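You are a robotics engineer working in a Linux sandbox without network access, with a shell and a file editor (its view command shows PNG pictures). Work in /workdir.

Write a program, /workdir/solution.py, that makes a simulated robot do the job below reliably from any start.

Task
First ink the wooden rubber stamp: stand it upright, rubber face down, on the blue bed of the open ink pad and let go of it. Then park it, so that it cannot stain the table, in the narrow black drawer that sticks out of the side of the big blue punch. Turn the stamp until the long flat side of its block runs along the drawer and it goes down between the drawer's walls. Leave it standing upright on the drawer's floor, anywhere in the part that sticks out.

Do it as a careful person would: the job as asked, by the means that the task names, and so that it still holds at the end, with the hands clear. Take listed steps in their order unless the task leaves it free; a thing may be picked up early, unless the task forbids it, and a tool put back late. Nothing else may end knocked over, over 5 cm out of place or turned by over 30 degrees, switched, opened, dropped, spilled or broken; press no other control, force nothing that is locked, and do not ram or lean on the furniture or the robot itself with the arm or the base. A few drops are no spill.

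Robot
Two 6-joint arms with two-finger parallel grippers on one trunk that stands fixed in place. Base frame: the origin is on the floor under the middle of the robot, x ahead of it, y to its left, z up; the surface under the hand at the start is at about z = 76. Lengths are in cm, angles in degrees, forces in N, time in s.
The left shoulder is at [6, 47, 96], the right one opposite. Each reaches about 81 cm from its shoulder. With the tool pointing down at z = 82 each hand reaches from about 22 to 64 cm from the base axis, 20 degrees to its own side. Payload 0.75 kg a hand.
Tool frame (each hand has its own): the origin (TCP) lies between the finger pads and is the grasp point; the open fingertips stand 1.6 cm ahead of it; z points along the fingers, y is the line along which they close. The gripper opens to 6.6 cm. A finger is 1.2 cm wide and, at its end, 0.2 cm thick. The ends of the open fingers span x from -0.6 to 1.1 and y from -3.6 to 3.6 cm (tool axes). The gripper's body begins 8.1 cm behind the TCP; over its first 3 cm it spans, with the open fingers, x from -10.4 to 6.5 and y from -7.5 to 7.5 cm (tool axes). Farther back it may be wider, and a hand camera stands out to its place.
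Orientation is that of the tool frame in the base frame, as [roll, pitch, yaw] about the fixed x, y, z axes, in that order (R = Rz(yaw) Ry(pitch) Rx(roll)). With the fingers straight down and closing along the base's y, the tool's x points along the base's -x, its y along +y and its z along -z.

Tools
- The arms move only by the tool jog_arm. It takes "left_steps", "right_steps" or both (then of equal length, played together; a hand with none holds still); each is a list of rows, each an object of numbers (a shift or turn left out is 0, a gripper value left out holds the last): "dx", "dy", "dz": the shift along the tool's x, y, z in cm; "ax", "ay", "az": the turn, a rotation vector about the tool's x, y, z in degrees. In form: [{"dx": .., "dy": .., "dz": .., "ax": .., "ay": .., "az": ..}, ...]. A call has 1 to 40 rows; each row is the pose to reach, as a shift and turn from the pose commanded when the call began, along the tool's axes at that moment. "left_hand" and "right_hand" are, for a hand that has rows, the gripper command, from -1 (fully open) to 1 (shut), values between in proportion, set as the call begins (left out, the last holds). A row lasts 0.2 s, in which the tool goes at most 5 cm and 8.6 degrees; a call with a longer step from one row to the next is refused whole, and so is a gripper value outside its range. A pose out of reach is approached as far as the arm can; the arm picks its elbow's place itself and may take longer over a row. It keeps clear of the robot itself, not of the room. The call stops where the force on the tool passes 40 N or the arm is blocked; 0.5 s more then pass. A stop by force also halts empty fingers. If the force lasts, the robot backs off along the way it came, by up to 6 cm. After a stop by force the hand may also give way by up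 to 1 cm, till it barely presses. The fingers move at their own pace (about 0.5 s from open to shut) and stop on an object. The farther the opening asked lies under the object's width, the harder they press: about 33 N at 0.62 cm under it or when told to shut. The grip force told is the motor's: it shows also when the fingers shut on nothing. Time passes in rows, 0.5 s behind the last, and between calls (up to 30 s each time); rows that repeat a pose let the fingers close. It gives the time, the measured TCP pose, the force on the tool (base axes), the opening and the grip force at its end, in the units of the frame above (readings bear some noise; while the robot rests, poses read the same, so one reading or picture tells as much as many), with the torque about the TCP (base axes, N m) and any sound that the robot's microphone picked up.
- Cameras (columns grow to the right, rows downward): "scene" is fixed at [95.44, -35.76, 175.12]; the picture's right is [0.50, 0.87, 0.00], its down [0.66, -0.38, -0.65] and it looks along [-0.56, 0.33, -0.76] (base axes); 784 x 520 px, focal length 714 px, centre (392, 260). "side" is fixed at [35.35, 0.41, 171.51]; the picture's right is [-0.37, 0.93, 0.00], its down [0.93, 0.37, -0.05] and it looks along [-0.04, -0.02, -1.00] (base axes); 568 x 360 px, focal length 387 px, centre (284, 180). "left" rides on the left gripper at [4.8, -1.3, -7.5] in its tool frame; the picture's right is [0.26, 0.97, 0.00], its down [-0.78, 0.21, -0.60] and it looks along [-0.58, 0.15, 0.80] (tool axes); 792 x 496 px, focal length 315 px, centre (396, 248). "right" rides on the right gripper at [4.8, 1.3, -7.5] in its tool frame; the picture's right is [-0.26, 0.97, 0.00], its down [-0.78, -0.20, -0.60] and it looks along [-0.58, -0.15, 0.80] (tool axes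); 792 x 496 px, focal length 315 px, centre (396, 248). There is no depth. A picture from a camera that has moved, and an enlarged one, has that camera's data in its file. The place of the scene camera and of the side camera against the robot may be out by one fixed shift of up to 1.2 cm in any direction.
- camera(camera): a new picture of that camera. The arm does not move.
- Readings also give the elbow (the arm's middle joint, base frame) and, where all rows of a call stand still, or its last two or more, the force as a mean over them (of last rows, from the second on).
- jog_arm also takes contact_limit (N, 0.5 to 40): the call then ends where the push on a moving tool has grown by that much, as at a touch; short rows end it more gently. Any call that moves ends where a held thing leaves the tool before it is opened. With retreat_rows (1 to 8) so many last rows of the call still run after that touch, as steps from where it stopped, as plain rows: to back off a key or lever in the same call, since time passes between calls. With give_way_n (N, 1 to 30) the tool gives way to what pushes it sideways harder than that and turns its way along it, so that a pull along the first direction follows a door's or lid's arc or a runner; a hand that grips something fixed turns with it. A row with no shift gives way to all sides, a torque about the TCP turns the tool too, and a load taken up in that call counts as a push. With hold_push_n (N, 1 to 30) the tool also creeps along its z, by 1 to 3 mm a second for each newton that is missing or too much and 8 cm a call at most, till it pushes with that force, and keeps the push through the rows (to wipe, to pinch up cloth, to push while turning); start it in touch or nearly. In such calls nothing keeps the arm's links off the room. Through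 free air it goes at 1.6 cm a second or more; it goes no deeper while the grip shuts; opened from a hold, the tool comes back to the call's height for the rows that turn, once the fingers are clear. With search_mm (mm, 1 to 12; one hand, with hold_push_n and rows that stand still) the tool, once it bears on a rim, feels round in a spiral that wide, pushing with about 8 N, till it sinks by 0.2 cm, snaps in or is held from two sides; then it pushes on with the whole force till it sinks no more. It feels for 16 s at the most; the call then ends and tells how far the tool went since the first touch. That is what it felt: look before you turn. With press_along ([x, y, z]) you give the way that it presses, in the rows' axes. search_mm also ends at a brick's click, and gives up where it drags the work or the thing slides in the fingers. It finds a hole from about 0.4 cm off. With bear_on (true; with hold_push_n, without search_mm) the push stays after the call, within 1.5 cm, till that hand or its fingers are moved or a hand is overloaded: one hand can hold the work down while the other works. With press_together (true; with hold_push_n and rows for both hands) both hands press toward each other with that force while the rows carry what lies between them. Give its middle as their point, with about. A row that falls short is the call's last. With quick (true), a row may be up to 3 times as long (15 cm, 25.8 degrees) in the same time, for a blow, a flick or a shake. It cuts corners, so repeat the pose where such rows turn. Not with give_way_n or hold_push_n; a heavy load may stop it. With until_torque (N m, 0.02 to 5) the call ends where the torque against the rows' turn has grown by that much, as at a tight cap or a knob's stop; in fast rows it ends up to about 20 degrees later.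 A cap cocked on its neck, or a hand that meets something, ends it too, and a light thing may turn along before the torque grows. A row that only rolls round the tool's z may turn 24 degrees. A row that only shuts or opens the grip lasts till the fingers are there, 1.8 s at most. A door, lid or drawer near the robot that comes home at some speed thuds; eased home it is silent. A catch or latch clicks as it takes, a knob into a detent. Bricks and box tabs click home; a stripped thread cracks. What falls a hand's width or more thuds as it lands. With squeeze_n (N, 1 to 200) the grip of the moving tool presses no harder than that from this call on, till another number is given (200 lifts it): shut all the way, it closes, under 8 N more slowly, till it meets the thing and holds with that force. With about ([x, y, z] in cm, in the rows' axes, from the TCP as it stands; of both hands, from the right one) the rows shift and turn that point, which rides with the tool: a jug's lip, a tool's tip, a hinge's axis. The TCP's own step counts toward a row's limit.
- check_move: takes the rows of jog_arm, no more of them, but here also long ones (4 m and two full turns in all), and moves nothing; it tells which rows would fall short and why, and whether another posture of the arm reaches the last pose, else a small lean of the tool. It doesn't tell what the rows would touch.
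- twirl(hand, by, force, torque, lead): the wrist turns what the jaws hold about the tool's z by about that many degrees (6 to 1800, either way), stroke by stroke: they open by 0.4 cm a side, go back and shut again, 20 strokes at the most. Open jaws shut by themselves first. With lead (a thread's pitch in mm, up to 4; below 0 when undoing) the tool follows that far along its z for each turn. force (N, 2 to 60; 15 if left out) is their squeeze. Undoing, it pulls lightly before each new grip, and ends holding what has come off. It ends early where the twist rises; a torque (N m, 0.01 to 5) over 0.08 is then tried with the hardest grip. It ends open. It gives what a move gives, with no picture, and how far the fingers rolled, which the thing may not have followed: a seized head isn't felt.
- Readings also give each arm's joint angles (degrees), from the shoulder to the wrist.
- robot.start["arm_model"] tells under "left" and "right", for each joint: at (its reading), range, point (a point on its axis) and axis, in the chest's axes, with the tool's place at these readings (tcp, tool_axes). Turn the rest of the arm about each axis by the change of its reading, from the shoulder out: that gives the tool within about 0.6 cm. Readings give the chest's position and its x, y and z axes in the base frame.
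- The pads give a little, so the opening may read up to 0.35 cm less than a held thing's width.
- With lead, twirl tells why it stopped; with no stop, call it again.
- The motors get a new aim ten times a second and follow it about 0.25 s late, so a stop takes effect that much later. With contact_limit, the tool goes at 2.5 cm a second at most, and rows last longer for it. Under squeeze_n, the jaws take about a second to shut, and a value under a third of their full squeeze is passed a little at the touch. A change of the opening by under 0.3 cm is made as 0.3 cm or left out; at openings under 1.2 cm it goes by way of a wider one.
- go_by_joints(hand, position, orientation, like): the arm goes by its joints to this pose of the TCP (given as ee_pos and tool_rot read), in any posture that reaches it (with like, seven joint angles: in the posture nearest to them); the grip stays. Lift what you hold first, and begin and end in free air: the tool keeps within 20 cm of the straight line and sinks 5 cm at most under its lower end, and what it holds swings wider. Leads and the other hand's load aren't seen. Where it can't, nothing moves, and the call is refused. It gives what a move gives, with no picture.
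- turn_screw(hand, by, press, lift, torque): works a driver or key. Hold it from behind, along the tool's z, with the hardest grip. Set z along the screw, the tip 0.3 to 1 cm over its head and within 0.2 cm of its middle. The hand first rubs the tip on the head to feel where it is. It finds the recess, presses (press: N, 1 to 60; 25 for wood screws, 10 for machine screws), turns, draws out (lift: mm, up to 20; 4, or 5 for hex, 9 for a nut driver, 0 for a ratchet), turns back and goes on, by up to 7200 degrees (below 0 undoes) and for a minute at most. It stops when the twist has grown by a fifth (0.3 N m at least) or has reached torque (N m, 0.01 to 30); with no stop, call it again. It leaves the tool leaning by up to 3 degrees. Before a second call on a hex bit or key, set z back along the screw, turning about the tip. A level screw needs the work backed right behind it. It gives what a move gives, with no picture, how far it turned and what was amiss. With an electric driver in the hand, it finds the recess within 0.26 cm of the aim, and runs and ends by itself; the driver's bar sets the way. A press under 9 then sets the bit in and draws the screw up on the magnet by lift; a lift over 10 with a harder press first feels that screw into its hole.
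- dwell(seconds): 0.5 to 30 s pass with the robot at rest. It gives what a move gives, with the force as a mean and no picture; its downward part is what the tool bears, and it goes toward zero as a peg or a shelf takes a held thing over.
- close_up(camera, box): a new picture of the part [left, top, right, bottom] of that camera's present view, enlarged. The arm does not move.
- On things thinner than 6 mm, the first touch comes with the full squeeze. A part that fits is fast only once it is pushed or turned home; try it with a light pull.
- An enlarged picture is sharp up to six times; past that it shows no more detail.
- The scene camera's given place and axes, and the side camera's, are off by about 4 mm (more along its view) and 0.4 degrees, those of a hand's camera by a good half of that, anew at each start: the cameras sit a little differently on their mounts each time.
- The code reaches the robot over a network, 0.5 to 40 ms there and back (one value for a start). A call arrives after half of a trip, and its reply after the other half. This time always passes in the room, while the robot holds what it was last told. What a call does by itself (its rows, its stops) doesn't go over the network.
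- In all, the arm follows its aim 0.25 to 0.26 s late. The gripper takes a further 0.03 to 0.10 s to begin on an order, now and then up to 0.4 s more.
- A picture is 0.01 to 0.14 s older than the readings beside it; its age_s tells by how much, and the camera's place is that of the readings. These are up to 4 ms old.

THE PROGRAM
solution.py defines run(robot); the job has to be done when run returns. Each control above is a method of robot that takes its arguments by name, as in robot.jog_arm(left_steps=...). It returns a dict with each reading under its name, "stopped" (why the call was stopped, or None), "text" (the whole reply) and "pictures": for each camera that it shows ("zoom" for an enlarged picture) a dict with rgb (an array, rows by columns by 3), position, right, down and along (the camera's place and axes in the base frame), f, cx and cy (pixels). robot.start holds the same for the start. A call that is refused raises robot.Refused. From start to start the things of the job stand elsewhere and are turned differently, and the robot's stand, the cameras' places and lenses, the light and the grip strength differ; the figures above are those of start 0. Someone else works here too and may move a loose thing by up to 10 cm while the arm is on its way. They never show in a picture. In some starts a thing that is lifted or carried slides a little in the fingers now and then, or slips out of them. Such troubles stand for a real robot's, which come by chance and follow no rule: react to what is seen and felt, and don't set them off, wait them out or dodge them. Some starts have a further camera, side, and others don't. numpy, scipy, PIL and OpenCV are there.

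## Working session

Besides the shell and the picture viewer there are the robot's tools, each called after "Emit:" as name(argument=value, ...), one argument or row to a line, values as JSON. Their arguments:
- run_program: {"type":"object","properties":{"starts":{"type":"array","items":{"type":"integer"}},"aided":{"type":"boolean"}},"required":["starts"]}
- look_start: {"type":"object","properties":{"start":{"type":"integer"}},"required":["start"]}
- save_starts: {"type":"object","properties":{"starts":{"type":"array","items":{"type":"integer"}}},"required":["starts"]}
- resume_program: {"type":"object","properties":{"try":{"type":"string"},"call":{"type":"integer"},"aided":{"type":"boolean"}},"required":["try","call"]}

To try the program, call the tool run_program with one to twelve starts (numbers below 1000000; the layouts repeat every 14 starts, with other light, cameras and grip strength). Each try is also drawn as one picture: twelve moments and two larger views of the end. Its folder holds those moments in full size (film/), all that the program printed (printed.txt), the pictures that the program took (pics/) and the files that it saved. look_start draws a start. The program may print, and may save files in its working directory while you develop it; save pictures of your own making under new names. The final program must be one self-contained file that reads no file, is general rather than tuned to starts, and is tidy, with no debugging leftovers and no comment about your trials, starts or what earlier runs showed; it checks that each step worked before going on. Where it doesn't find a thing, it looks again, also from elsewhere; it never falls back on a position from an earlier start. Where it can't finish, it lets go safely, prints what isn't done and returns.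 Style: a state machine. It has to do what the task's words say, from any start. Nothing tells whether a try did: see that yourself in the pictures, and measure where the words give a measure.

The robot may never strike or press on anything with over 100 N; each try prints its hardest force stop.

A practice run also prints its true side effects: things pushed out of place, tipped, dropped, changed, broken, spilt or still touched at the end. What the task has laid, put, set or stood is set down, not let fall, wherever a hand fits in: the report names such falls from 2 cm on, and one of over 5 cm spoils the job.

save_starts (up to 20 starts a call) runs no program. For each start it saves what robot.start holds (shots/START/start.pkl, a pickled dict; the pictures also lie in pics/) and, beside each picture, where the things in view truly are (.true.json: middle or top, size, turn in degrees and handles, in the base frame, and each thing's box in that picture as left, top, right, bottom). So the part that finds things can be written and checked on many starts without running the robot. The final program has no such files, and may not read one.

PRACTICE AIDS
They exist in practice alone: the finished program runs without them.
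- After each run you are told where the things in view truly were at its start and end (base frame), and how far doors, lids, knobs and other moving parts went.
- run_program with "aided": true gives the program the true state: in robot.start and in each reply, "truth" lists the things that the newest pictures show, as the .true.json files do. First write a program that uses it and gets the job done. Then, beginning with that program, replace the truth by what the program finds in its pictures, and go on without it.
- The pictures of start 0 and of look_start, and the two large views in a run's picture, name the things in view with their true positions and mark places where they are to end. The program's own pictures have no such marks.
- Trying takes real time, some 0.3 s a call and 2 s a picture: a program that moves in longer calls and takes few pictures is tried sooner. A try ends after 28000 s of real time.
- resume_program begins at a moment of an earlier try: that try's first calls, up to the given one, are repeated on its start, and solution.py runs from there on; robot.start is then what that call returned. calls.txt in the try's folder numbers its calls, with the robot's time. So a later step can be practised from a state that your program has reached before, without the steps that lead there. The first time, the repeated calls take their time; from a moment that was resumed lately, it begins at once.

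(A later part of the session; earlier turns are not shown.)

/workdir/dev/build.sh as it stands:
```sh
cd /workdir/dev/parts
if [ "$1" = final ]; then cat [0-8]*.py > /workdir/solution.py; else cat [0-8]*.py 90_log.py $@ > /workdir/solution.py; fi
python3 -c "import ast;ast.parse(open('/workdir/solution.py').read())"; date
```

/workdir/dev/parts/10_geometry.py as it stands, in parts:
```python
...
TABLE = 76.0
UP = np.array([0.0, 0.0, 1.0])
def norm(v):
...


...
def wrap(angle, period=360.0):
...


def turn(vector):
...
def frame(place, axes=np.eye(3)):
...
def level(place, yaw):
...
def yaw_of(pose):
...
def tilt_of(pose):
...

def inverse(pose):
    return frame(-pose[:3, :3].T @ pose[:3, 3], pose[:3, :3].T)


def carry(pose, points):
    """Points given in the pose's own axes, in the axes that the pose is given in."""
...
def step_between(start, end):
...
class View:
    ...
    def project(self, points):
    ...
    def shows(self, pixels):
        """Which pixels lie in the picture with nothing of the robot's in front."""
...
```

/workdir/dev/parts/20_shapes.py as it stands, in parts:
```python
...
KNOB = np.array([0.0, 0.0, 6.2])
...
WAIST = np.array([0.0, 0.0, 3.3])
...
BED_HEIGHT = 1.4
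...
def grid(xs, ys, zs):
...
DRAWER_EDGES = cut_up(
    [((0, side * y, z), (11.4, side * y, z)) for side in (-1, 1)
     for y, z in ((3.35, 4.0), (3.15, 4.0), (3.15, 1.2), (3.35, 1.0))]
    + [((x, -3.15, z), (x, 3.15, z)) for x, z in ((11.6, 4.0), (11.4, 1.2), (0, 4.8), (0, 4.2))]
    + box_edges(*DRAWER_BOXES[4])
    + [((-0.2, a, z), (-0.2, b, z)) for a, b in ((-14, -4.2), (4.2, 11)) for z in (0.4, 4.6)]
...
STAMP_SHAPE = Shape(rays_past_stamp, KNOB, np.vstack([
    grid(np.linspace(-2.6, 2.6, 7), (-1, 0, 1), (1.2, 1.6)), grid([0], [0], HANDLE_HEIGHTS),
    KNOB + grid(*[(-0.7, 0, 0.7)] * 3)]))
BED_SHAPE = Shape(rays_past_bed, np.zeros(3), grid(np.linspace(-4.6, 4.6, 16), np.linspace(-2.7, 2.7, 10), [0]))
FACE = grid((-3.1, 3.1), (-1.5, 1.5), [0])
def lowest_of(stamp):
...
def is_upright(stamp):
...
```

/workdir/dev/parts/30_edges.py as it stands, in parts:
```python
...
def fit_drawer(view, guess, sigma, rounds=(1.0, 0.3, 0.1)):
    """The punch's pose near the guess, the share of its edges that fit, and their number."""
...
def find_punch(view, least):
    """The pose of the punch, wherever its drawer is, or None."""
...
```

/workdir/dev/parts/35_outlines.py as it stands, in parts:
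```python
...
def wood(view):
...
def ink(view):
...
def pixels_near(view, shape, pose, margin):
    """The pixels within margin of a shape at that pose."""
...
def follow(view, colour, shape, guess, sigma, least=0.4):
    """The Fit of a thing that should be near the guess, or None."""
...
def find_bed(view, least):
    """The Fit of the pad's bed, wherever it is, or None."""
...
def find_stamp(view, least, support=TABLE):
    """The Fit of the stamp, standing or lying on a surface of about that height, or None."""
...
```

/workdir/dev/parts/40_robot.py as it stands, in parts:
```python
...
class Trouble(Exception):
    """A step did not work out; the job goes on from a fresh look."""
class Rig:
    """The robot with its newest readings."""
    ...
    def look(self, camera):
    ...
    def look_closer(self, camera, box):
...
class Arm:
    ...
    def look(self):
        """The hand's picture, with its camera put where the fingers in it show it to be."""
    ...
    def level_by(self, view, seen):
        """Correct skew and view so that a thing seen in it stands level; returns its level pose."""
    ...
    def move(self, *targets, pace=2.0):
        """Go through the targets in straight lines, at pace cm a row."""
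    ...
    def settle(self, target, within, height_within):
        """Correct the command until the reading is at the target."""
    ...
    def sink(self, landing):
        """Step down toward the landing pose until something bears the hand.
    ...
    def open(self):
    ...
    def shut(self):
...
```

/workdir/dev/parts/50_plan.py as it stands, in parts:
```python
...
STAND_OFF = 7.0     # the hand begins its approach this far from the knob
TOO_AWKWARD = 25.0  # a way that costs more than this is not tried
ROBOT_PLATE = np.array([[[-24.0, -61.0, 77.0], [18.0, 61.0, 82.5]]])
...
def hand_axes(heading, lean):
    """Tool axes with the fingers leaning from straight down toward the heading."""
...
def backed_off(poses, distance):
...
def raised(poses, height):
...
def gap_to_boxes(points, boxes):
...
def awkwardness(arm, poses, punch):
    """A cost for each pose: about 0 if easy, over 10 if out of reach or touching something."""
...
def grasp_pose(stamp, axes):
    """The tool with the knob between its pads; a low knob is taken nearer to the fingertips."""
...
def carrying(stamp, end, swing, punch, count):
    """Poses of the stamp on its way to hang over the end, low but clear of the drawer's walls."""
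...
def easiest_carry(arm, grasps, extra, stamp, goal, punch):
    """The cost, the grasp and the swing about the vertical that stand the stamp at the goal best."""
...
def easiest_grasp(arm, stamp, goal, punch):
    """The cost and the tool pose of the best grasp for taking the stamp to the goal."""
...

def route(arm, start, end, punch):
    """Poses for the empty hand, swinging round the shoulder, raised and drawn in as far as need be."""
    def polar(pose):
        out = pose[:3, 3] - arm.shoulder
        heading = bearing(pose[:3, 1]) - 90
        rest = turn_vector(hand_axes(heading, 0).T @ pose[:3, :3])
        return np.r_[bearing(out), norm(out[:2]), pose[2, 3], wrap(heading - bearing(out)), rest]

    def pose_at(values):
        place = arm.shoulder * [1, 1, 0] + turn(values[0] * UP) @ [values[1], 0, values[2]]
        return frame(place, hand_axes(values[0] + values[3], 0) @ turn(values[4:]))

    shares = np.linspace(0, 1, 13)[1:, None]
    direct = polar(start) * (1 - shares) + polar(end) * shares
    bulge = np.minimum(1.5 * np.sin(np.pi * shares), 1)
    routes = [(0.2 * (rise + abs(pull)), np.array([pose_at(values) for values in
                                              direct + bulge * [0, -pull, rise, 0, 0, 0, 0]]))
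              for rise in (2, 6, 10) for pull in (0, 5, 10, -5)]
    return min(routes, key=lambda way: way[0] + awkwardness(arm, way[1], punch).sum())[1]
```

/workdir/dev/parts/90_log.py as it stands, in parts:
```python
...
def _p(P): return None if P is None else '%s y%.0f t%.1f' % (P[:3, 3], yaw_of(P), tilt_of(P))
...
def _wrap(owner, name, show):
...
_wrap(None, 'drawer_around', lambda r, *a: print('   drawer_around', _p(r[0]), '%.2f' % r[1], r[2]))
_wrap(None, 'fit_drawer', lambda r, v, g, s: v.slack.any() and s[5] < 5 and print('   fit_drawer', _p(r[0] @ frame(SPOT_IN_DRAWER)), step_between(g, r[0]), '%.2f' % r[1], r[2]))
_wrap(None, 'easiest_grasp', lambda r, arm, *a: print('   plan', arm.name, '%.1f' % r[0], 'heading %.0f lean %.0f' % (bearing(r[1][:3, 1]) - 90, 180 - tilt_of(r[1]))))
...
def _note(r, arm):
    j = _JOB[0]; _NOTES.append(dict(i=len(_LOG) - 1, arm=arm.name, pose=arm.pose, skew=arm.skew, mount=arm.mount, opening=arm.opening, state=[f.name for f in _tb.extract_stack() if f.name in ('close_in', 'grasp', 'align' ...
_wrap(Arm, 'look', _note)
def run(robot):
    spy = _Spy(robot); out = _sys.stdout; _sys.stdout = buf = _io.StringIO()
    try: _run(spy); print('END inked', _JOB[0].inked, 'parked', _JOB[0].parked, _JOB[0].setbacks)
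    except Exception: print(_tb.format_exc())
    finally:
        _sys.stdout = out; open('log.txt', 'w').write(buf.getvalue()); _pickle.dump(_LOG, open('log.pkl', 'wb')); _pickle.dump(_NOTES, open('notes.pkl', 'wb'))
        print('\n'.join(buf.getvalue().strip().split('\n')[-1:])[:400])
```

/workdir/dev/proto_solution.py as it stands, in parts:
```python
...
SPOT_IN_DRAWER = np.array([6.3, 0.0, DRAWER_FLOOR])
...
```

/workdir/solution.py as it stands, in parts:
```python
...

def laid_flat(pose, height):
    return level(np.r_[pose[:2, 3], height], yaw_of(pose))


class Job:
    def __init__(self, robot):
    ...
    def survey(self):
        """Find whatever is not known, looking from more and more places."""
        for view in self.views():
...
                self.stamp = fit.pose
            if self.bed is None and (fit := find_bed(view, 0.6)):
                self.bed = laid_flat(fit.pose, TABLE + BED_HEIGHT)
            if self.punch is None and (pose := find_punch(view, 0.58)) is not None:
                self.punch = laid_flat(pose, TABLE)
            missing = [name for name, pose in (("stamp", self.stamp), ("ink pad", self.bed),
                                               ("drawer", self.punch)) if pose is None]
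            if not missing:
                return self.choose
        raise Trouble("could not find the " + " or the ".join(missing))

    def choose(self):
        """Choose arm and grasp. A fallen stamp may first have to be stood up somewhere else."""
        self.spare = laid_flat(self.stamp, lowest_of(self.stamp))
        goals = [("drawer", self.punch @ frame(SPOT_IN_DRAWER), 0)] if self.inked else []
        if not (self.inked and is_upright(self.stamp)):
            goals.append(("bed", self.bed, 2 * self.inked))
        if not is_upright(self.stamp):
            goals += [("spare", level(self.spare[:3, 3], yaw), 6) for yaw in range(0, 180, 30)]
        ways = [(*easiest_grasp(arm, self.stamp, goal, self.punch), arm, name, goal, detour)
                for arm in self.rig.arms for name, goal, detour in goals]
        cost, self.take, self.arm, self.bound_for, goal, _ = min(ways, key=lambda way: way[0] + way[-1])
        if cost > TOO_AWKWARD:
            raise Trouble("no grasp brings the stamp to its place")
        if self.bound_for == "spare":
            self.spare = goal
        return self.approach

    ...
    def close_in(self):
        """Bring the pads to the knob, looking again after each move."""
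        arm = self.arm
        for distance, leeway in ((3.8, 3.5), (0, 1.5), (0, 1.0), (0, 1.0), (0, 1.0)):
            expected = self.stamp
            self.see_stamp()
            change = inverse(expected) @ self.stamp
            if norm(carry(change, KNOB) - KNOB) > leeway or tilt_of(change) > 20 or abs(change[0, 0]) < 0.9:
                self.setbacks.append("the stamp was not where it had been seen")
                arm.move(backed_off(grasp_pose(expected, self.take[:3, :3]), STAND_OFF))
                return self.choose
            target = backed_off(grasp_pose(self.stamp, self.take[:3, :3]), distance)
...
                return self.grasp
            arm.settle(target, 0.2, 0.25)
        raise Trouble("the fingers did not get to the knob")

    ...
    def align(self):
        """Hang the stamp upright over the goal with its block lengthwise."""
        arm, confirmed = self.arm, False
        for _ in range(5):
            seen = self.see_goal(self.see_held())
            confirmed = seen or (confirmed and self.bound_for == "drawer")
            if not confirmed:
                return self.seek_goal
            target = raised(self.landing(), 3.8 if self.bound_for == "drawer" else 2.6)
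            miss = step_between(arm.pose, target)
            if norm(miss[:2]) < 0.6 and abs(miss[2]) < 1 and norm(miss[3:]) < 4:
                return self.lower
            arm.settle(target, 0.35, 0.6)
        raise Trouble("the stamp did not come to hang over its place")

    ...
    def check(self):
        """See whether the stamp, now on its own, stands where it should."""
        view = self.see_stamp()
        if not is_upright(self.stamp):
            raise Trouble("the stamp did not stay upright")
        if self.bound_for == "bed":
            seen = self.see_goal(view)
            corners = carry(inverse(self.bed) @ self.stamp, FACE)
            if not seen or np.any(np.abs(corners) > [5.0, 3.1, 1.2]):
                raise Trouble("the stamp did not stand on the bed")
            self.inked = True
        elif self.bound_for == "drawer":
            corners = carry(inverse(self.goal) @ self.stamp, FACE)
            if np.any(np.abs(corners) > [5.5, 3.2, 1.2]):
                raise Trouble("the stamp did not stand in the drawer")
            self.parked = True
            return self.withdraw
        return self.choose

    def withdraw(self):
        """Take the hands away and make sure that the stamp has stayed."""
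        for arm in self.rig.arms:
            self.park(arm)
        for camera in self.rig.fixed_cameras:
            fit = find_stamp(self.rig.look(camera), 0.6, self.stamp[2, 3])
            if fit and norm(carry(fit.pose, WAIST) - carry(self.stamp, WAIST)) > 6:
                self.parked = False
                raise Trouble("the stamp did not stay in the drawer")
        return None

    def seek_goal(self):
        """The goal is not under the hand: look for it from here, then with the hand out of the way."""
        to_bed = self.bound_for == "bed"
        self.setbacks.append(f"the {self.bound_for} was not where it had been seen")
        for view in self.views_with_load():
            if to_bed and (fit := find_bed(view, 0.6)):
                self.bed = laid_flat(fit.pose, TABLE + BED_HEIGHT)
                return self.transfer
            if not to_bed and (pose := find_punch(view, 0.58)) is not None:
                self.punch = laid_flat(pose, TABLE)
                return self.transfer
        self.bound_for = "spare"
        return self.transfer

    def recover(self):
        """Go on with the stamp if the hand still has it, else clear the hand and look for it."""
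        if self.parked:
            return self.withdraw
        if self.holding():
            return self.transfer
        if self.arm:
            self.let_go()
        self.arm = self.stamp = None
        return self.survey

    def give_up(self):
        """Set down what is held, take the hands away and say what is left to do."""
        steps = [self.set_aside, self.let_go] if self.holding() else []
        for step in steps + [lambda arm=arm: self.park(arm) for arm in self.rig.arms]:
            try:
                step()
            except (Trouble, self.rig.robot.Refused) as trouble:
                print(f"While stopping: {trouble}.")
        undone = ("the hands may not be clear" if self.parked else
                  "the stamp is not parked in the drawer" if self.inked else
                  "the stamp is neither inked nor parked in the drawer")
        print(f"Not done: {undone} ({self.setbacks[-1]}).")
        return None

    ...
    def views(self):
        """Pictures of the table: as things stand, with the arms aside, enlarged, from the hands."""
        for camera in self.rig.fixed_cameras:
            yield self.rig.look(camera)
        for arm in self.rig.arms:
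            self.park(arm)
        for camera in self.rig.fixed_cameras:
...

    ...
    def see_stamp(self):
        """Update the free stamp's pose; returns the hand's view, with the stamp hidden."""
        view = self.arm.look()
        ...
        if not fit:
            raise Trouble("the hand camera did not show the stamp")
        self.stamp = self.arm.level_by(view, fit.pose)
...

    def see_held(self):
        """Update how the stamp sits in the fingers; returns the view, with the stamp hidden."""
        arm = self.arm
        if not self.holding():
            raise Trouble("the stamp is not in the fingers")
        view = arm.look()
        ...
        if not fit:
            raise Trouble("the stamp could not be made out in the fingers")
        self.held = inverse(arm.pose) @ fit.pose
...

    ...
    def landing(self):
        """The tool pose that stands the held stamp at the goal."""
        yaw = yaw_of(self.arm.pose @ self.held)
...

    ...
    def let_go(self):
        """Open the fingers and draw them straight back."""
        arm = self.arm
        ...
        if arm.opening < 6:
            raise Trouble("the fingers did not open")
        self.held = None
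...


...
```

```bash
cd /workdir/dev
cat > parts/55_places.py <<'E'
# ---------------------------------------------------------------------------
# Places where the stamp is stood. A place's pose is the pose that the stamp is to have there.
# ---------------------------------------------------------------------------

class Place:
    """A bare spot, for standing the stamp between two grasps."""

    name = "table"
    hover = 2.6                  # the stamp is aligned this high over the place
    extent = (50.0, 50.0, 50.0)  # how far from the place the corners of the stamp's face may be
    landmarks = np.zeros((1, 3))
    lookouts = np.zeros((1, 3))  # where the carried stamp may hang while the hand looks at the place

    def __init__(self, pose=None):
        self.pose, self.doubt, self.used_lookouts = pose, None, []

    def expect(self):
        """Take the pose as only roughly known."""
        self.doubt = np.array([1.4, 1.4, 0.7, 1.5, 1.5, 3.5])

    def see(self, view):
        """Refine the pose from a hand's view; returns whether the place was there."""
        return True

    def bears(self, stamp):
        return is_upright(stamp) and np.all(np.abs(carry(inverse(self.pose) @ stamp, FACE)) < self.extent)


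class Bed(Place):
    name = "ink pad"
    extent = (5.0, 3.1, 1.2)
    landmarks = BED_SHAPE.filling
    lookouts = grid(range(-6, 7, 2), range(-6, 7, 2), [0])

    def find(self, view):
        fit = find_bed(view, 0.6)
        if fit:
            self.pose = laid_flat(fit.pose, TABLE + BED_HEIGHT)
        return bool(fit)

    def see(self, view):
        fit = follow(view, ink(view), BED_SHAPE, self.pose, self.doubt, 0.5)
        if fit:
            self.pose = laid_flat(fit.pose, fit.pose[2, 3])
            self.doubt = np.hypot(fit.doubt, [0.3, 0.3, 0.2, 0.7, 0.7, 1.0])
        return bool(fit)


class Drawer(Place):
    name = "drawer"
    hover = 3.8
    extent = (5.8, 3.3, 1.2)
    spot = np.array([6.4, 0.0, 1.8])  # in the punch's axes
    landmarks = DRAWER_EDGES.mean(axis=1) - spot
    lookouts = grid([0], range(-8, 9), [0])

    @property
    def punch(self):
        return None if self.pose is None else self.pose @ frame(-self.spot)

    def find(self, view):
        punch = find_punch(view, 0.58)
        if punch is not None:
            self.pose = laid_flat(punch @ frame(self.spot), TABLE + self.spot[2])
        return punch is not None

    def see(self, view):
        starts = self.doubt[0] * np.array([[0, 0, 0], [1, 0, 0], [-1, 0, 0], [0, 1, 0], [0, -1, 0]])
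        punch, rating, count = max((fit_drawer(view, self.punch @ frame(start), self.doubt) for start in starts),
                                   key=lambda fit: (fit[1] - 0.3) * np.sqrt(fit[2]))
        if rating < 0.5 or count < 15:
            return False
        pose = punch @ frame(self.spot)
        self.pose = laid_flat(pose, pose[2, 3])
        self.doubt = np.array([0.6, 0.6, 0.4, 1.5, 1.5, 2.0])
        return True


E
python3 - <<'E'
p='/workdir/dev/parts/10_geometry.py'; s=open(p).read()
s=s.replace('''def inverse(''','''def laid_flat(pose, height):
    return level(np.r_[pose[:2, 3], height], yaw_of(pose))


def inverse(''')
open(p,'w').write(s)
p='/workdir/dev/parts/50_plan.py'; s=open(p).read()
s=s.replace('''def route(''','''def best_lookout(arm, view, held, place, swing, punch):
    """Where to carry the stamp first, so that the hand camera sees much of the place beside it."""
    stamp, costs = arm.pose @ held, []
    spots = carry(place.pose, place.lookouts)
    for spot in spots:
        tool = carrying(stamp, spot, swing, punch, 2)[-1] @ inverse(held)
        shown = view.shows(view.project(carry(arm.pose @ inverse(tool) @ place.pose, place.landmarks)))
        detour = norm(spot - stamp[:3, 3]) + norm(place.pose[:3, 3] - spot)
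        costs.append(awkwardness(arm, tool, punch) + 0.2 * detour - 10 * min(shown.mean(), 0.6)
                     + 3 * max(8 - gap_to_boxes(spot, ROBOT_PLATE), 0)
                     + 3 * sum(norm(spot - used) < 3 for used in place.used_lookouts))
    return spots[np.argmin(costs)]


def route(''')
open(p,'w').write(s)
E
cat > parts/60_job.py <<'E'
# ---------------------------------------------------------------------------
# The job, as a state machine: each state does one step and returns the next state.
# ---------------------------------------------------------------------------

MOST_SETBACKS = 16


class Job:
    def __init__(self, robot):
        self.rig = Rig(robot)
        self.failures = (Trouble, robot.Refused)
        self.bed, self.drawer = Bed(), Drawer()
        self.stamp = None              # its pose when last seen on its own
        self.arm = self.take = None    # the working arm and its grasp
        self.held = None               # the stamp's pose in that hand
        self.goal = self.spare = None  # the places that the stamp is bound for and was taken from
        self.inked = self.parked = False
        self.setbacks = []

    def run(self):
        state = self.survey
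        while state:
            try:
                state = state()
            except self.failures as trouble:
                self.setbacks.append(str(trouble))
                state = self.recover
            if state and len(self.setbacks) > MOST_SETBACKS:
                state = self.give_up

    # --- states ---

    def survey(self):
        """Find whatever is not known, looking from more and more places."""
        for view in self.views():
            if self.stamp is None and (fit := find_stamp(view, 0.4)):
                self.stamp = fit.pose
            missing = [place.name for place in (self.bed, self.drawer)
                       if place.pose is None and not place.find(view)]
            if self.stamp is not None and not missing:
                return self.choose
        raise Trouble("could not find the " + " or the ".join(missing or ["stamp"]))

    def choose(self):
        """Choose arm and grasp. A fallen stamp may first have to be stood up somewhere else."""
        self.spare = Place(laid_flat(self.stamp, lowest_of(self.stamp)))
        goals = [(self.drawer if self.inked else self.bed, 0)]
        if not is_upright(self.stamp):
            goals += [(self.bed, 2)] + [(Place(level(self.spare.pose[:3, 3], yaw)), 8) for yaw in range(0, 180, 30)]
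        ways = [(*easiest_grasp(arm, self.stamp, goal.pose, self.drawer.punch), arm, goal, detour)
                for arm in self.rig.arms for goal, detour in goals]
        cost, self.take, self.arm, self.goal, _ = min(ways, key=lambda way: way[0] + way[-1])
        if cost > TOO_AWKWARD:
            raise Trouble("no grasp brings the stamp to its place")
        return self.approach

    def approach(self):
        for other in self.rig.arms:
            if other is not self.arm:
                self.park(other)
        self.travel(self.arm, backed_off(self.take, STAND_OFF))
        return self.close_in

    def close_in(self):
        """Bring the pads to the knob, looking again after each move."""
        arm, axes = self.arm, self.take[:3, :3]
        for distance, leeway in ((3.8, 3.5), (0, 1.8), (0, 1.0), (0, 1.0), (0, 1.0)):
            expected = self.stamp
            self.see_stamp()
            change = inverse(expected) @ self.stamp
            if norm(carry(change, KNOB) - KNOB) > leeway or tilt_of(change) > 20 or abs(change[0, 0]) < 0.9:
                self.setbacks.append("the stamp was not where it had been seen")
                arm.move(backed_off(grasp_pose(expected, axes), STAND_OFF))
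                return self.choose
            target = backed_off(grasp_pose(self.stamp, axes), distance)
            if distance == 0 and norm(target[:3, 3] - arm.pose[:3, 3]) < 0.35:
                return self.grasp
            arm.settle(target, 0.2, 0.25)
        raise Trouble("the fingers did not get to the knob")

    def grasp(self):
        self.held = inverse(self.arm.pose) @ self.stamp
        self.arm.shut()
        return self.transfer

    def transfer(self):
        """Lift the stamp, turn it and carry it until the hand camera has the goal in view."""
        arm, punch = self.arm, self.drawer.punch
        view = self.see_held()
        stamp = arm.pose @ self.held
        cost, _, swing = easiest_carry(arm, arm.pose[None], 0, stamp, self.goal.pose, punch)
        if cost > 2 * TOO_AWKWARD and self.goal is not self.spare:
            self.goal = self.spare
            raise Trouble("the stamp's place was out of reach with that grasp")
        lookout = best_lookout(arm, view, self.held, self.goal, swing, punch)
        path = carrying(stamp, lookout, swing, punch, 9) @ inverse(self.held)
        arm.settle(path[0], 1.0, 0.8)
        arm.move(*path[1:], pace=1.5)
        self.goal.used_lookouts.append(lookout)
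        self.goal.expect()
        return self.align

    def align(self):
        """Hang the stamp upright over the goal with its block lengthwise."""
        confirmed = False
        for _ in range(6):
            # The pad is light and has to be seen each time; the punch stays where it was seen.
            confirmed = self.goal.see(self.see_held()) or (confirmed and self.goal is self.drawer)
            if not confirmed:
                return self.seek_goal
            target = raised(self.landing(), self.goal.hover)
            miss = step_between(self.arm.pose, target)
            if norm(miss[:2]) < 0.6 and abs(miss[2]) < 1 and norm(miss[3:]) < 4:
                return self.lower
            self.arm.settle(target, 0.35, 0.6)
        raise Trouble(f"the stamp did not come to hang over the {self.goal.name}")

    def lower(self):
        self.arm.sink(self.landing())
        self.see_held()
        self.stamp = self.arm.pose @ self.held
        if not self.goal.bears(self.stamp):
            raise Trouble(f"the stamp did not go down flat at the {self.goal.name}")
        return self.release

    def release(self):
        self.let_go()
        return self.check

    def check(self):
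        """See whether the stamp, now on its own, stands where it should."""
        self.goal.expect()
        seen = self.goal.see(self.see_stamp()) or self.goal is self.drawer
        if not (seen and self.goal.bears(self.stamp)):
            raise Trouble(f"the stamp did not stand well at the {self.goal.name}")
        self.inked = self.inked or self.goal is self.bed
        self.parked = self.goal is self.drawer
        return self.withdraw if self.parked else self.choose

    def withdraw(self):
        """Take the hands away and make sure that the stamp has stayed."""
        for arm in self.rig.arms:
            self.park(arm)
        for camera in self.rig.fixed_cameras:
            fit = find_stamp(self.rig.look(camera), 0.6, self.stamp[2, 3])
            if fit and norm(carry(fit.pose, WAIST) - carry(self.stamp, WAIST)) > 6:
                self.parked = False
                raise Trouble("the stamp did not stay in the drawer")
        return None

    def seek_goal(self):
        """The goal is not under the hand: look for it from here, then with the hand out of the way."""
        self.setbacks.append(f"the {self.goal.name} was not where it had been seen")
        if not any(self.goal.find(view) for view in self.views_with_load()):
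            self.goal = self.spare
        return self.transfer

    def recover(self):
        """Go on with the stamp if the hand still has it, else clear the hand and look for it."""
        if self.parked:
            return self.withdraw
        if self.holding():
            return self.transfer
        if self.arm:
            self.let_go()
        self.arm = self.stamp = None
        return self.survey

    def give_up(self):
        """Set down what is held, take the hands away and say what is left to do."""
        steps = [self.hover_at_spare, self.set_down_here, self.let_go] if self.holding() else []
        for step in steps + [lambda arm=arm: self.park(arm) for arm in self.rig.arms]:
            for _ in range(3):
                try:
                    step()
                    break
                except self.failures as trouble:
                    print(f"While stopping: {trouble}.")
        undone = ("the hands may not be clear" if self.parked else
                  "the stamp is not parked in the drawer" if self.inked else
                  "the stamp is neither inked nor parked in the drawer")
        print(f"Not done: {undone} ({self.setbacks[-1]}).")
        return None

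    # --- looking ---

    def views(self):
        """Pictures of the table: as things stand, with the arms aside, enlarged, from the hands."""
        for camera in self.rig.fixed_cameras:
            yield self.rig.look(camera)
        for arm in self.rig.arms:
            self.park(arm)
        for camera in self.rig.fixed_cameras:
            view = self.rig.look(camera)
            yield view
            for corner in np.array([[0.2, 0.2], [0, 0], [0.4, 0], [0, 0.4], [0.4, 0.4]]):
                yield self.rig.look_closer(camera, np.r_[corner * view.size, (corner + 0.6) * view.size])
        for arm in self.rig.arms:
            for inward, lean in ((50, 25), (50, -10), (0, -10), (0, 25)):
                heading = -np.sign(arm.shoulder[1]) * inward
                self.travel(arm, frame(arm.shoulder + turn(heading * UP) @ [32, 0, 5], hand_axes(heading, lean)))
                yield arm.look()
            self.park(arm)

    def views_with_load(self):
        for moved in (False, True):
            if moved:
                self.hover_at_spare()
            yield self.see_held()
            for camera in self.rig.fixed_cameras:
                yield self.rig.look(camera)

    def see_stamp(self):
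        """Update the free stamp's pose; returns the hand's view, with the stamp hidden."""
        view = self.arm.look()
        fit = find_stamp(view, 0.3, lowest_of(self.stamp))
        if not fit:
            raise Trouble("the hand camera did not show the stamp")
        self.stamp = self.arm.level_by(view, fit.pose)
        view.hidden |= pixels_near(view, STAMP_SHAPE, self.stamp, 0.35)
        return view

    def see_held(self):
        """Update how the stamp sits in the fingers; returns the view, with the stamp hidden."""
        arm = self.arm
        if not self.holding():
            raise Trouble("the stamp is not in the fingers")
        view = arm.look()
        fit = follow(view, wood(view), STAMP_SHAPE, arm.pose @ self.held, [0.5, 0.5, 0.5, 10, 10, 10], 0.25)
        if not fit:
            raise Trouble("the stamp could not be made out in the fingers")
        self.held = inverse(arm.pose) @ fit.pose
        view.hidden |= pixels_near(view, STAMP_SHAPE, fit.pose, 0.35)
        return view

    # --- moving ---

    def holding(self):
        return self.held is not None and 1.0 < self.arm.opening < 4.0

    def landing(self):
        """The tool pose that stands the held stamp at the goal."""
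        yaw, goal = yaw_of(self.arm.pose @ self.held), self.goal.pose
        return level(goal[:3, 3], yaw + wrap(yaw_of(goal) - yaw, 180)) @ inverse(self.held)

    def travel(self, arm, end):
        arm.move(*route(arm, arm.command, end, self.drawer.punch), pace=4)

    def park(self, arm):
        rest = frame(arm.shoulder + [25, 0, 4], hand_axes(0, 0))
        if np.any(np.abs(arm.pose[:3, 3] - rest[:3, 3] + [6, 0, 0]) > [9, 5, 11]):
            self.travel(arm, rest)

    def hover_at_spare(self):
        path = carrying(self.arm.pose @ self.held, self.spare.pose[:3, 3], 0, self.drawer.punch, 9)
        self.arm.move(*(path @ inverse(self.held)), pace=1.5)

    def set_down_here(self):
        self.arm.sink(raised(self.arm.pose, TABLE + 1 - lowest_of(self.arm.pose @ self.held)))

    def let_go(self):
        """Open the fingers and draw them straight back."""
        arm = self.arm
        arm.open()
        if arm.opening < 6:
            raise Trouble("the fingers did not open")
        self.held = None
        if arm.pose[2, 3] < TABLE + 13:
            arm.move(backed_off(arm.command, STAND_OFF), pace=1.0)


def run(robot):
    Job(robot).run()
E
python3 - <<'E'
p='/workdir/dev/parts/90_log.py'; s=open(p).read()
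s=s.replace("_wrap(None, 'fit_drawer', lambda r, v, g, s: v.slack.any() and s[5] < 5 and print('   fit_drawer', _p(r[0] @ frame(SPOT_IN_DRAWER)), step_between(g, r[0]), '%.2f' % r[1], r[2]))",
"_FD = []\n_wrap(None, 'fit_drawer', lambda r, *a: _FD.append('%.2f/%d' % r[1:]))\n_wrap(Drawer, 'see', lambda r, d, v: print('   drawer', r, _p(d.pose), *_FD[-5:]))")
s=s.replace("**{k: getattr(j, k, None) for k in 'stamp bed punch held bound_for doubt'.split()}","stamp=j.stamp, bed=j.bed.pose, punch=j.drawer.punch, held=j.held, bound_for={'ink pad': 'bed'}.get(j.goal and j.goal.name, j.goal and j.goal.name), doubt=j.goal and j.goal.doubt")
s=s.replace("('close_in', 'grasp',","('close_in', 'transfer',")
s=s.replace("_JOB[0].setbacks)","[t[:44] for t in _JOB[0].setbacks])")
open(p,'w').write(s)
E
echo "SPOT_IN_DRAWER=Drawer.spot" >> lib.py; sh build.sh
```

```text
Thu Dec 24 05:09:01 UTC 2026
```

Emit:
run_program(
  starts=[8,9,14,15,16,17,18,19],
  aided=true,
)

```text
start 8: the program ran to its end; ended at 76 s after 70 calls; force stops 0; side effects: none; picture: runs/012_start8/film.png
truly, at the start (base frame, cm): rubber stamp middle [39.0, -7.0, 79.9], turned -90.0 degrees; ink pad top [40.0, 10.7, 77.4], turned -150.0 degrees; punch drawer top [54.2, 23.4, 77.8], turned -90.0 degrees; ink pad middle [41.8, 7.6, 76.8], turned -150.0 degrees; chad drawer middle [54.2, 21.9, 78.2], slid to 12.0 (shut 0.0, open 12.0); sponge middle [31.0, -22.0, 77.6]; coil punch middle [50.0, 36.0, 81.6], turned -90.0 degrees; punch lever middle [60.0, 36.0, 101.9], turned to -0.0 degrees (shut 0.0, open 62.0); upper rubber roller middle [62.0, -13.0, 85.1], turned to -0.0 degrees (shut 0.0, open 360.0); lower rubber roller middle [62.0, -13.0, 80.7], turned to -0.0 degrees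 (shut 0.0, open 360.0); coil roller middle [64.0, -13.0, 81.6], turned -90.0 degrees; roller switch middle [70.0, -24.0, 87.9], turned to -13.0 degrees (shut -13.0, open 13.0)
truly, at the end (base frame, cm): rubber stamp middle [54.4, 11.4, 81.7], turned -91.0 degrees; ink pad top [40.0, 10.7, 77.4], turned -150.0 degrees; punch drawer top [54.2, 23.4, 77.8], turned -90.0 degrees; punch lever middle [60.0, 36.0, 101.9], turned to -0.0 degrees (shut 0.0, open 62.0); coil punch middle [50.0, 36.0, 81.6], turned -90.0 degrees; sponge middle [31.0, -22.0, 77.6]; chad drawer middle [54.2, 21.9, 78.2], slid to 12.0 (shut 0.0, open 12.0); shoe box middle [51.3, 77.2, 81.6], turned -93.0 degrees
truly, parts that move: chad drawer slides from 0 (shut) to 120 (open) mm: 120 at the start, 120 to 120 on the way, 120 at the end; punch lever turns from 0 (shut) to 62 (open) degrees: -0 at the start, -0 to -0 on the way, -0 at the end; upper rubber roller turns from 0 (shut) to 360 (open) degrees: -0 at the start, -0 to -0 on the way, -0 at the end; lower rubber roller turns from 0 (shut) to 360 (open) degrees: -0 at the start, -0 to -0 on the way, -0 at the end; roller switch turns from -13 (shut) to 13 (open) degrees: -13 at the start, -13 to -13 on the way, -13 at the end
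END inked True parked True []

start 9: the program ran to its end; ended at 81 s after 72 calls; force stops 0; side effects: none; picture: runs/012_start9/film.png
truly, at the start (base frame, cm): rubber stamp middle [39.0, -12.0, 79.9], turned -90.0 degrees; ink pad top [31.9, -0.3, 77.4], turned 51.0 degrees; punch drawer top [54.2, 18.4, 77.8], turned -90.0 degrees; punch lever middle [60.0, 31.0, 101.9], turned to -0.0 degrees (shut 0.0, open 62.0); chad drawer middle [54.2, 16.9, 78.2], slid to 12.0 (shut 0.0, open 12.0); coil punch middle [50.0, 31.0, 81.6], turned -90.0 degrees; sponge middle [31.0, -27.0, 77.6]; ink pad middle [29.1, 2.0, 76.8], turned 51.0 degrees; upper rubber roller middle [62.0, -18.0, 85.1], turned to -0.0 degrees (shut 0.0, open 360.0); lower rubber roller middle [62.0, -18.0, 80.7], turned to -0.0 degrees (shut 0.0, open 360.0); coil roller middle [64.0, -18.0, 81.6], turned -90.0 degrees; roller switch middle [70.0, -29.0, 87.9], turned to -13.0 degrees (shut -13.0, open 13.0)
truly, at the end (base frame, cm): rubber stamp middle [54.2, 6.5, 81.7], turned -91.0 degrees; ink pad top [31.9, -0.3, 77.4], turned 51.0 degrees; punch drawer top [54.2, 18.4, 77.8], turned -90.0 degrees; sponge middle [31.0, -27.0, 77.6]; punch lever middle [60.0, 31.0, 101.9], turned to -0.0 degrees (shut 0.0, open 62.0); coil punch middle [50.0, 31.0, 81.6], turned -90.0 degrees; binding coil middle [51.5, 70.2, 77.8], turned -93.0 degrees; shoe box middle [51.3, 72.2, 81.6], turned -93.0 degrees; chad drawer middle [54.2, 16.9, 78.2], slid to 12.0 (shut 0.0, open 12.0); roller switch middle [70.0, -29.0, 87.9], turned to -13.0 degrees (shut -13.0, open 13.0)
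truly, parts that move: punch lever turns from 0 (shut) to 62 (open) degrees: -0 at the start, -0 to -0 on the way, -0 at the end; chad drawer slides from 0 (shut) to 120 (open) mm: 120 at the start, 120 to 120 on the way, 120 at the end; upper rubber roller turns from 0 (shut) to 360 (open) degrees: -0 at the start, -0 to -0 on the way, -0 at the end; lower rubber roller turns from 0 (shut) to 360 (open) degrees: -0 at the start, -0 to -0 on the way, -0 at the end; roller switch turns from -13 (shut) to 13 (open) degrees: -13 at the start, -13 to -13 on the way, -13 at the end
END inked True parked True []

start 14: the program ran to its end; ended at 88 s after 72 calls; force stops 0; side effects: none; picture: runs/012_start14/film.png
truly, at the start (base frame, cm): rubber stamp middle [39.0, -12.0, 79.9], turned -90.0 degrees; ink pad top [28.5, 0.0, 77.4], turned -9.0 degrees; punch drawer top [54.2, 18.4, 77.8], turned -90.0 degrees; ink pad middle [29.1, 3.6, 76.8], turned -9.0 degrees; sponge middle [31.0, -27.0, 77.6]; chad drawer middle [54.2, 16.9, 78.2], slid to 12.0 (shut 0.0, open 12.0); punch lever middle [60.0, 31.0, 101.9], turned to -0.0 degrees (shut 0.0, open 62.0); coil punch middle [50.0, 31.0, 81.6], turned -90.0 degrees; upper rubber roller middle [62.0, -18.0, 85.1], turned to -0.0 degrees (shut 0.0, open 360.0); lower rubber roller middle [62.0, -18.0, 80.7], turned to -0.0 degrees (shut 0.0, open 360.0); coil roller middle [64.0, -18.0, 81.6], turned -90.0 degrees; roller switch middle [69.9, -29.0, 87.9], turned to -13.0 degrees (shut -13.0, open 13.0)
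truly, at the end (base frame, cm): rubber stamp middle [54.4, 7.0, 81.7], turned 88.0 degrees; ink pad top [28.5, 0.0, 77.4], turned -9.0 degrees; punch drawer top [54.2, 18.4, 77.8], turned -90.0 degrees; sponge middle [31.0, -27.0, 77.6]; punch lever middle [60.0, 31.0, 101.9], turned to -0.0 degrees (shut 0.0, open 62.0); coil punch middle [50.0, 31.0, 81.6], turned -90.0 degrees; chad drawer middle [54.2, 16.9, 78.2], slid to 12.0 (shut 0.0, open 12.0); roller switch middle [69.9, -29.0, 87.9], turned to -13.0 degrees (shut -13.0, open 13.0); upper rubber roller middle [62.0, -18.0, 85.1], turned to -0.0 degrees (shut 0.0, open 360.0)
truly, parts that move: chad drawer slides from 0 (shut) to 120 (open) mm: 120 at the start, 120 to 120 on the way, 120 at the end; punch lever turns from 0 (shut) to 62 (open) degrees: -0 at the start, -0 to -0 on the way, -0 at the end; upper rubber roller turns from 0 (shut) to 360 (open) degrees: -0 at the start, -0 to -0 on the way, -0 at the end; lower rubber roller turns from 0 (shut) to 360 (open) degrees: -0 at the start, -0 to -0 on the way, -0 at the end; roller switch turns from -13 (shut) to 13 (open) degrees: -13 at the start, -13 to -13 on the way, -13 at the end
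END inked True parked True []

start 15: the program ran to its end; ended at 86 s after 74 calls; force stops 0; side effects: none; picture: runs/012_start15/film.png
truly, at the start (base frame, cm): rubber stamp middle [39.0, -7.0, 79.9], turned -90.0 degrees; ink pad top [27.9, 9.7, 77.4], turned -128.0 degrees; punch drawer top [54.2, 23.4, 77.8], turned -90.0 degrees; punch lever middle [60.0, 36.0, 101.9], turned to -0.0 degrees (shut 0.0, open 62.0); coil punch middle [50.0, 36.0, 81.6], turned -90.0 degrees; sponge middle [31.0, -22.0, 77.6]; chad drawer middle [54.2, 21.9, 78.2], slid to 12.0 (shut 0.0, open 12.0); upper rubber roller middle [62.0, -13.0, 85.1], turned to -0.0 degrees (shut 0.0, open 360.0); lower rubber roller middle [62.0, -13.0, 80.7], turned to -0.0 degrees (shut 0.0, open 360.0); ink pad middle [30.8, 7.5, 76.8], turned -128.0 degrees; coil roller middle [64.0, -13.0, 81.6], turned -90.0 degrees; roller switch middle [70.0, -24.0, 87.9], turned to -13.0 degrees (shut -13.0, open 13.0)
truly, at the end (base frame, cm): rubber stamp middle [54.5, 11.1, 81.7], turned -90.0 degrees; ink pad top [27.9, 9.7, 77.4], turned -128.0 degrees; punch drawer top [54.2, 23.4, 77.8], turned -90.0 degrees; punch lever middle [60.0, 36.0, 101.9], turned to -0.0 degrees (shut 0.0, open 62.0); coil punch middle [50.0, 36.0, 81.6], turned -90.0 degrees; sponge middle [31.0, -22.0, 77.6]; chad drawer middle [54.2, 21.9, 78.2], slid to 12.0 (shut 0.0, open 12.0); binding coil middle [51.5, 75.2, 77.8], turned -93.0 degrees; shoe box middle [51.3, 77.2, 81.6], turned -93.0 degrees; binding coil middle [51.1, 79.5, 77.8], turned -93.0 degrees
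truly, parts that move: punch lever turns from 0 (shut) to 62 (open) degrees: -0 at the start, -0 to -0 on the way, -0 at the end; chad drawer slides from 0 (shut) to 120 (open) mm: 120 at the start, 120 to 120 on the way, 120 at the end; upper rubber roller turns from 0 (shut) to 360 (open) degrees: -0 at the start, -0 to -0 on the way, -0 at the end; lower rubber roller turns from 0 (shut) to 360 (open) degrees: -0 at the start, -0 to -0 on the way, -0 at the end; roller switch turns from -13 (shut) to 13 (open) degrees: -13 at the start, -13 to -13 on the way, -13 at the end
END inked True parked True []

start 16: the program ran to its end; ended at 76 s after 64 calls; force stops 0; side effects: none; picture: runs/012_start16/film.png
truly, at the start (base frame, cm): rubber stamp middle [39.0, -17.0, 79.9], turned -90.0 degrees; ink pad top [32.1, -0.7, 77.4], turned -136.0 degrees; punch drawer top [54.2, 13.4, 77.8], turned -90.0 degrees; sponge middle [31.0, -32.0, 77.6]; upper rubber roller middle [62.0, -23.0, 85.1], turned to -0.0 degrees (shut 0.0, open 360.0); punch lever middle [60.0, 26.0, 101.9], turned to -0.0 degrees (shut 0.0, open 62.0); ink pad middle [34.6, -3.3, 76.8], turned -136.0 degrees; lower rubber roller middle [62.0, -23.0, 80.7], turned to -0.0 degrees (shut 0.0, open 360.0); chad drawer middle [54.2, 11.9, 78.2], slid to 12.0 (shut 0.0, open 12.0); coil punch middle [50.0, 26.0, 81.6], turned -90.0 degrees; coil roller middle [64.0, -23.0, 81.6], turned -90.0 degrees; roller switch middle [69.9, -34.0, 87.9], turned to -13.0 degrees (shut -13.0, open 13.0)
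truly, at the end (base frame, cm): rubber stamp middle [54.8, 2.2, 81.7], turned -89.0 degrees; ink pad top [32.1, -0.7, 77.4], turned -136.0 degrees; punch drawer top [54.2, 13.4, 77.8], turned -90.0 degrees; sponge middle [31.0, -32.0, 77.6]; shoe box middle [51.3, 67.2, 81.6], turned -93.0 degrees; punch lever middle [60.0, 26.0, 101.9], turned to -0.0 degrees (shut 0.0, open 62.0); coil punch middle [50.0, 26.0, 81.6], turned -90.0 degrees; upper rubber roller middle [62.0, -23.0, 85.1], turned to -0.0 degrees (shut 0.0, open 360.0); roller switch middle [69.9, -34.0, 87.9], turned to -13.0 degrees (shut -13.0, open 13.0); lower rubber roller middle [62.0, -23.0, 80.7], turned to -0.0 degrees (shut 0.0, open 360.0)
truly, parts that move: upper rubber roller turns from 0 (shut) to 360 (open) degrees: -0 at the start, -0 to -0 on the way, -0 at the end; punch lever turns from 0 (shut) to 62 (open) degrees: -0 at the start, -0 to -0 on the way, -0 at the end; lower rubber roller turns from 0 (shut) to 360 (open) degrees: -0 at the start, -0 to -0 on the way, -0 at the end; chad drawer slides from 0 (shut) to 120 (open) mm: 120 at the start, 120 to 120 on the way, 120 at the end; roller switch turns from -13 (shut) to 13 (open) degrees: -13 at the start, -13 to -13 on the way, -13 at the end
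END inked True parked True []

start 17: the program ran to its end; ended at 86 s after 70 calls; force stops 0; side effects: none; picture: runs/012_start17/film.png
truly, at the start (base frame, cm): rubber stamp middle [39.0, -12.0, 79.9], turned -90.0 degrees; ink pad top [34.0, 2.7, 77.4], turned 89.0 degrees; punch drawer top [54.2, 18.4, 77.8], turned -90.0 degrees; coil punch middle [50.0, 31.0, 81.6], turned -90.0 degrees; punch lever middle [60.0, 31.0, 101.9], turned to -0.0 degrees (shut 0.0, open 62.0); chad drawer middle [54.2, 16.9, 78.2], slid to 12.0 (shut 0.0, open 12.0); ink pad middle [30.4, 2.8, 76.8], turned 89.0 degrees; sponge middle [31.0, -27.0, 77.6]; upper rubber roller middle [62.0, -18.0, 85.1], turned to -0.0 degrees (shut 0.0, open 360.0); lower rubber roller middle [62.0, -18.0, 80.7], turned to -0.0 degrees (shut 0.0, open 360.0); coil roller middle [64.0, -18.0, 81.6], turned -90.0 degrees; roller switch middle [70.0, -29.0, 87.9], turned to -13.0 degrees (shut -13.0, open 13.0)
truly, at the end (base frame, cm): rubber stamp middle [54.6, 6.3, 81.7], turned -89.0 degrees; ink pad top [34.0, 2.8, 77.4], turned 89.0 degrees; punch drawer top [54.2, 18.4, 77.8], turned -90.0 degrees; sponge middle [31.0, -27.0, 77.6]; punch lever middle [60.0, 31.0, 101.9], turned to -0.0 degrees (shut 0.0, open 62.0); coil punch middle [50.0, 31.0, 81.6], turned -90.0 degrees; chad drawer middle [54.2, 16.9, 78.2], slid to 12.0 (shut 0.0, open 12.0)
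truly, parts that move: punch lever turns from 0 (shut) to 62 (open) degrees: -0 at the start, -0 to -0 on the way, -0 at the end; chad drawer slides from 0 (shut) to 120 (open) mm: 120 at the start, 120 to 120 on the way, 120 at the end; upper rubber roller turns from 0 (shut) to 360 (open) degrees: -0 at the start, -0 to -0 on the way, -0 at the end; lower rubber roller turns from 0 (shut) to 360 (open) degrees: -0 at the start, -0 to -0 on the way, -0 at the end; roller switch turns from -13 (shut) to 13 (open) degrees: -13 at the start, -13 to -13 on the way, -13 at the end
END inked True parked True []

start 18: the program ran to its end; ended at 88 s after 72 calls; force stops 0; side effects: none; picture: runs/012_start18/film.png
truly, at the start (base frame, cm): rubber stamp middle [39.0, -7.0, 79.9], turned -90.0 degrees; ink pad top [27.4, 7.0, 77.4], turned -165.0 degrees; punch drawer top [54.2, 23.4, 77.8], turned -90.0 degrees; sponge middle [31.0, -22.0, 77.6]; ink pad middle [28.4, 3.5, 76.8], turned -165.0 degrees; upper rubber roller middle [62.0, -13.0, 85.1], turned to -0.0 degrees (shut 0.0, open 360.0); chad drawer middle [54.2, 21.9, 78.2], slid to 12.0 (shut 0.0, open 12.0); lower rubber roller middle [62.0, -13.0, 80.7], turned to -0.0 degrees (shut 0.0, open 360.0); punch lever middle [60.0, 36.0, 101.9], turned to -0.0 degrees (shut 0.0, open 62.0); coil punch middle [50.0, 36.0, 81.6], turned -90.0 degrees; coil roller middle [64.0, -13.0, 81.6], turned -90.0 degrees; roller switch middle [70.0, -24.0, 87.9], turned to -13.0 degrees (shut -13.0, open 13.0)
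truly, at the end (base frame, cm): rubber stamp middle [54.3, 11.6, 81.7], turned -91.0 degrees; ink pad top [27.4, 7.0, 77.4], turned -165.0 degrees; punch drawer top [54.2, 23.4, 77.8], turned -90.0 degrees; punch lever middle [60.0, 36.0, 101.9], turned to -0.0 degrees (shut 0.0, open 62.0); coil punch middle [50.0, 36.0, 81.6], turned -90.0 degrees; sponge middle [31.0, -22.0, 77.6]; chad drawer middle [54.2, 21.9, 78.2], slid to 12.0 (shut 0.0, open 12.0); shoe box middle [51.3, 77.2, 81.6], turned -93.0 degrees
truly, parts that move: upper rubber roller turns from 0 (shut) to 360 (open) degrees: -0 at the start, -0 to -0 on the way, -0 at the end; chad drawer slides from 0 (shut) to 120 (open) mm: 120 at the start, 120 to 120 on the way, 120 at the end; lower rubber roller turns from 0 (shut) to 360 (open) degrees: -0 at the start, -0 to -0 on the way, -0 at the end; punch lever turns from 0 (shut) to 62 (open) degrees: -0 at the start, -0 to -0 on the way, -0 at the end; roller switch turns from -13 (shut) to 13 (open) degrees: -13 at the start, -13 to -13 on the way, -13 at the end
END inked True parked True []

start 19: the program ran to its end; ended at 143 s after 137 calls; force stops 0; side effects: none; picture: runs/012_start19/film.png
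truly, at the start (base frame, cm): rubber stamp middle [44.0, -7.0, 79.9], turned -90.0 degrees; ink pad top [44.8, 10.0, 77.4], turned 109.0 degrees; punch drawer top [59.2, 23.4, 77.8], turned -90.0 degrees; ink pad middle [41.4, 8.8, 76.8], turned 109.0 degrees; chad drawer middle [59.2, 21.9, 78.2], slid to 12.0 (shut 0.0, open 12.0); coil punch middle [55.0, 36.0, 81.6], turned -90.0 degrees; sponge middle [36.0, -22.0, 77.6]; punch lever middle [65.0, 36.0, 101.9], turned to -0.0 degrees (shut 0.0, open 62.0); upper rubber roller middle [67.0, -13.0, 85.1], turned to -0.0 degrees (shut 0.0, open 360.0); lower rubber roller middle [67.0, -13.0, 80.7], turned to -0.0 degrees (shut 0.0, open 360.0)
truly, at the end (base frame, cm): rubber stamp middle [59.8, 11.6, 81.7], turned -90.0 degrees; ink pad top [44.8, 10.0, 77.4], turned 109.0 degrees; punch drawer top [59.2, 23.4, 77.8], turned -90.0 degrees; sponge middle [36.0, -22.0, 77.6]; coil punch middle [55.0, 36.0, 81.6], turned -90.0 degrees; punch lever middle [65.0, 36.0, 101.9], turned to -0.0 degrees (shut 0.0, open 62.0); chad drawer middle [59.2, 21.9, 78.2], slid to 12.0 (shut 0.0, open 12.0); shoe box middle [56.3, 77.2, 81.6], turned -93.0 degrees
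truly, parts that move: chad drawer slides from 0 (shut) to 120 (open) mm: 120 at the start, 120 to 120 on the way, 120 at the end; punch lever turns from 0 (shut) to 62 (open) degrees: -0 at the start, -0 to -0 on the way, -0 at the end; upper rubber roller turns from 0 (shut) to 360 (open) degrees: -0 at the start, -0 to -0 on the way, -0 at the end; lower rubber roller turns from 0 (shut) to 360 (open) degrees: -0 at the start, -0 to -0 on the way, -0 at the end; roller switch turns from -13 (shut) to 13 (open) degrees: -13 at the start, -13 to -13 on the way, -13 at the end
END inked True parked True ['the ink pad was not where it had been seen', 'the ink pad was not where it had been seen', 'the ink pad was not where it had been seen', 'the ink pad was not where it had been seen', 'the ink pad was not where it had been seen', 'the ink pad was not where it had been seen']
```

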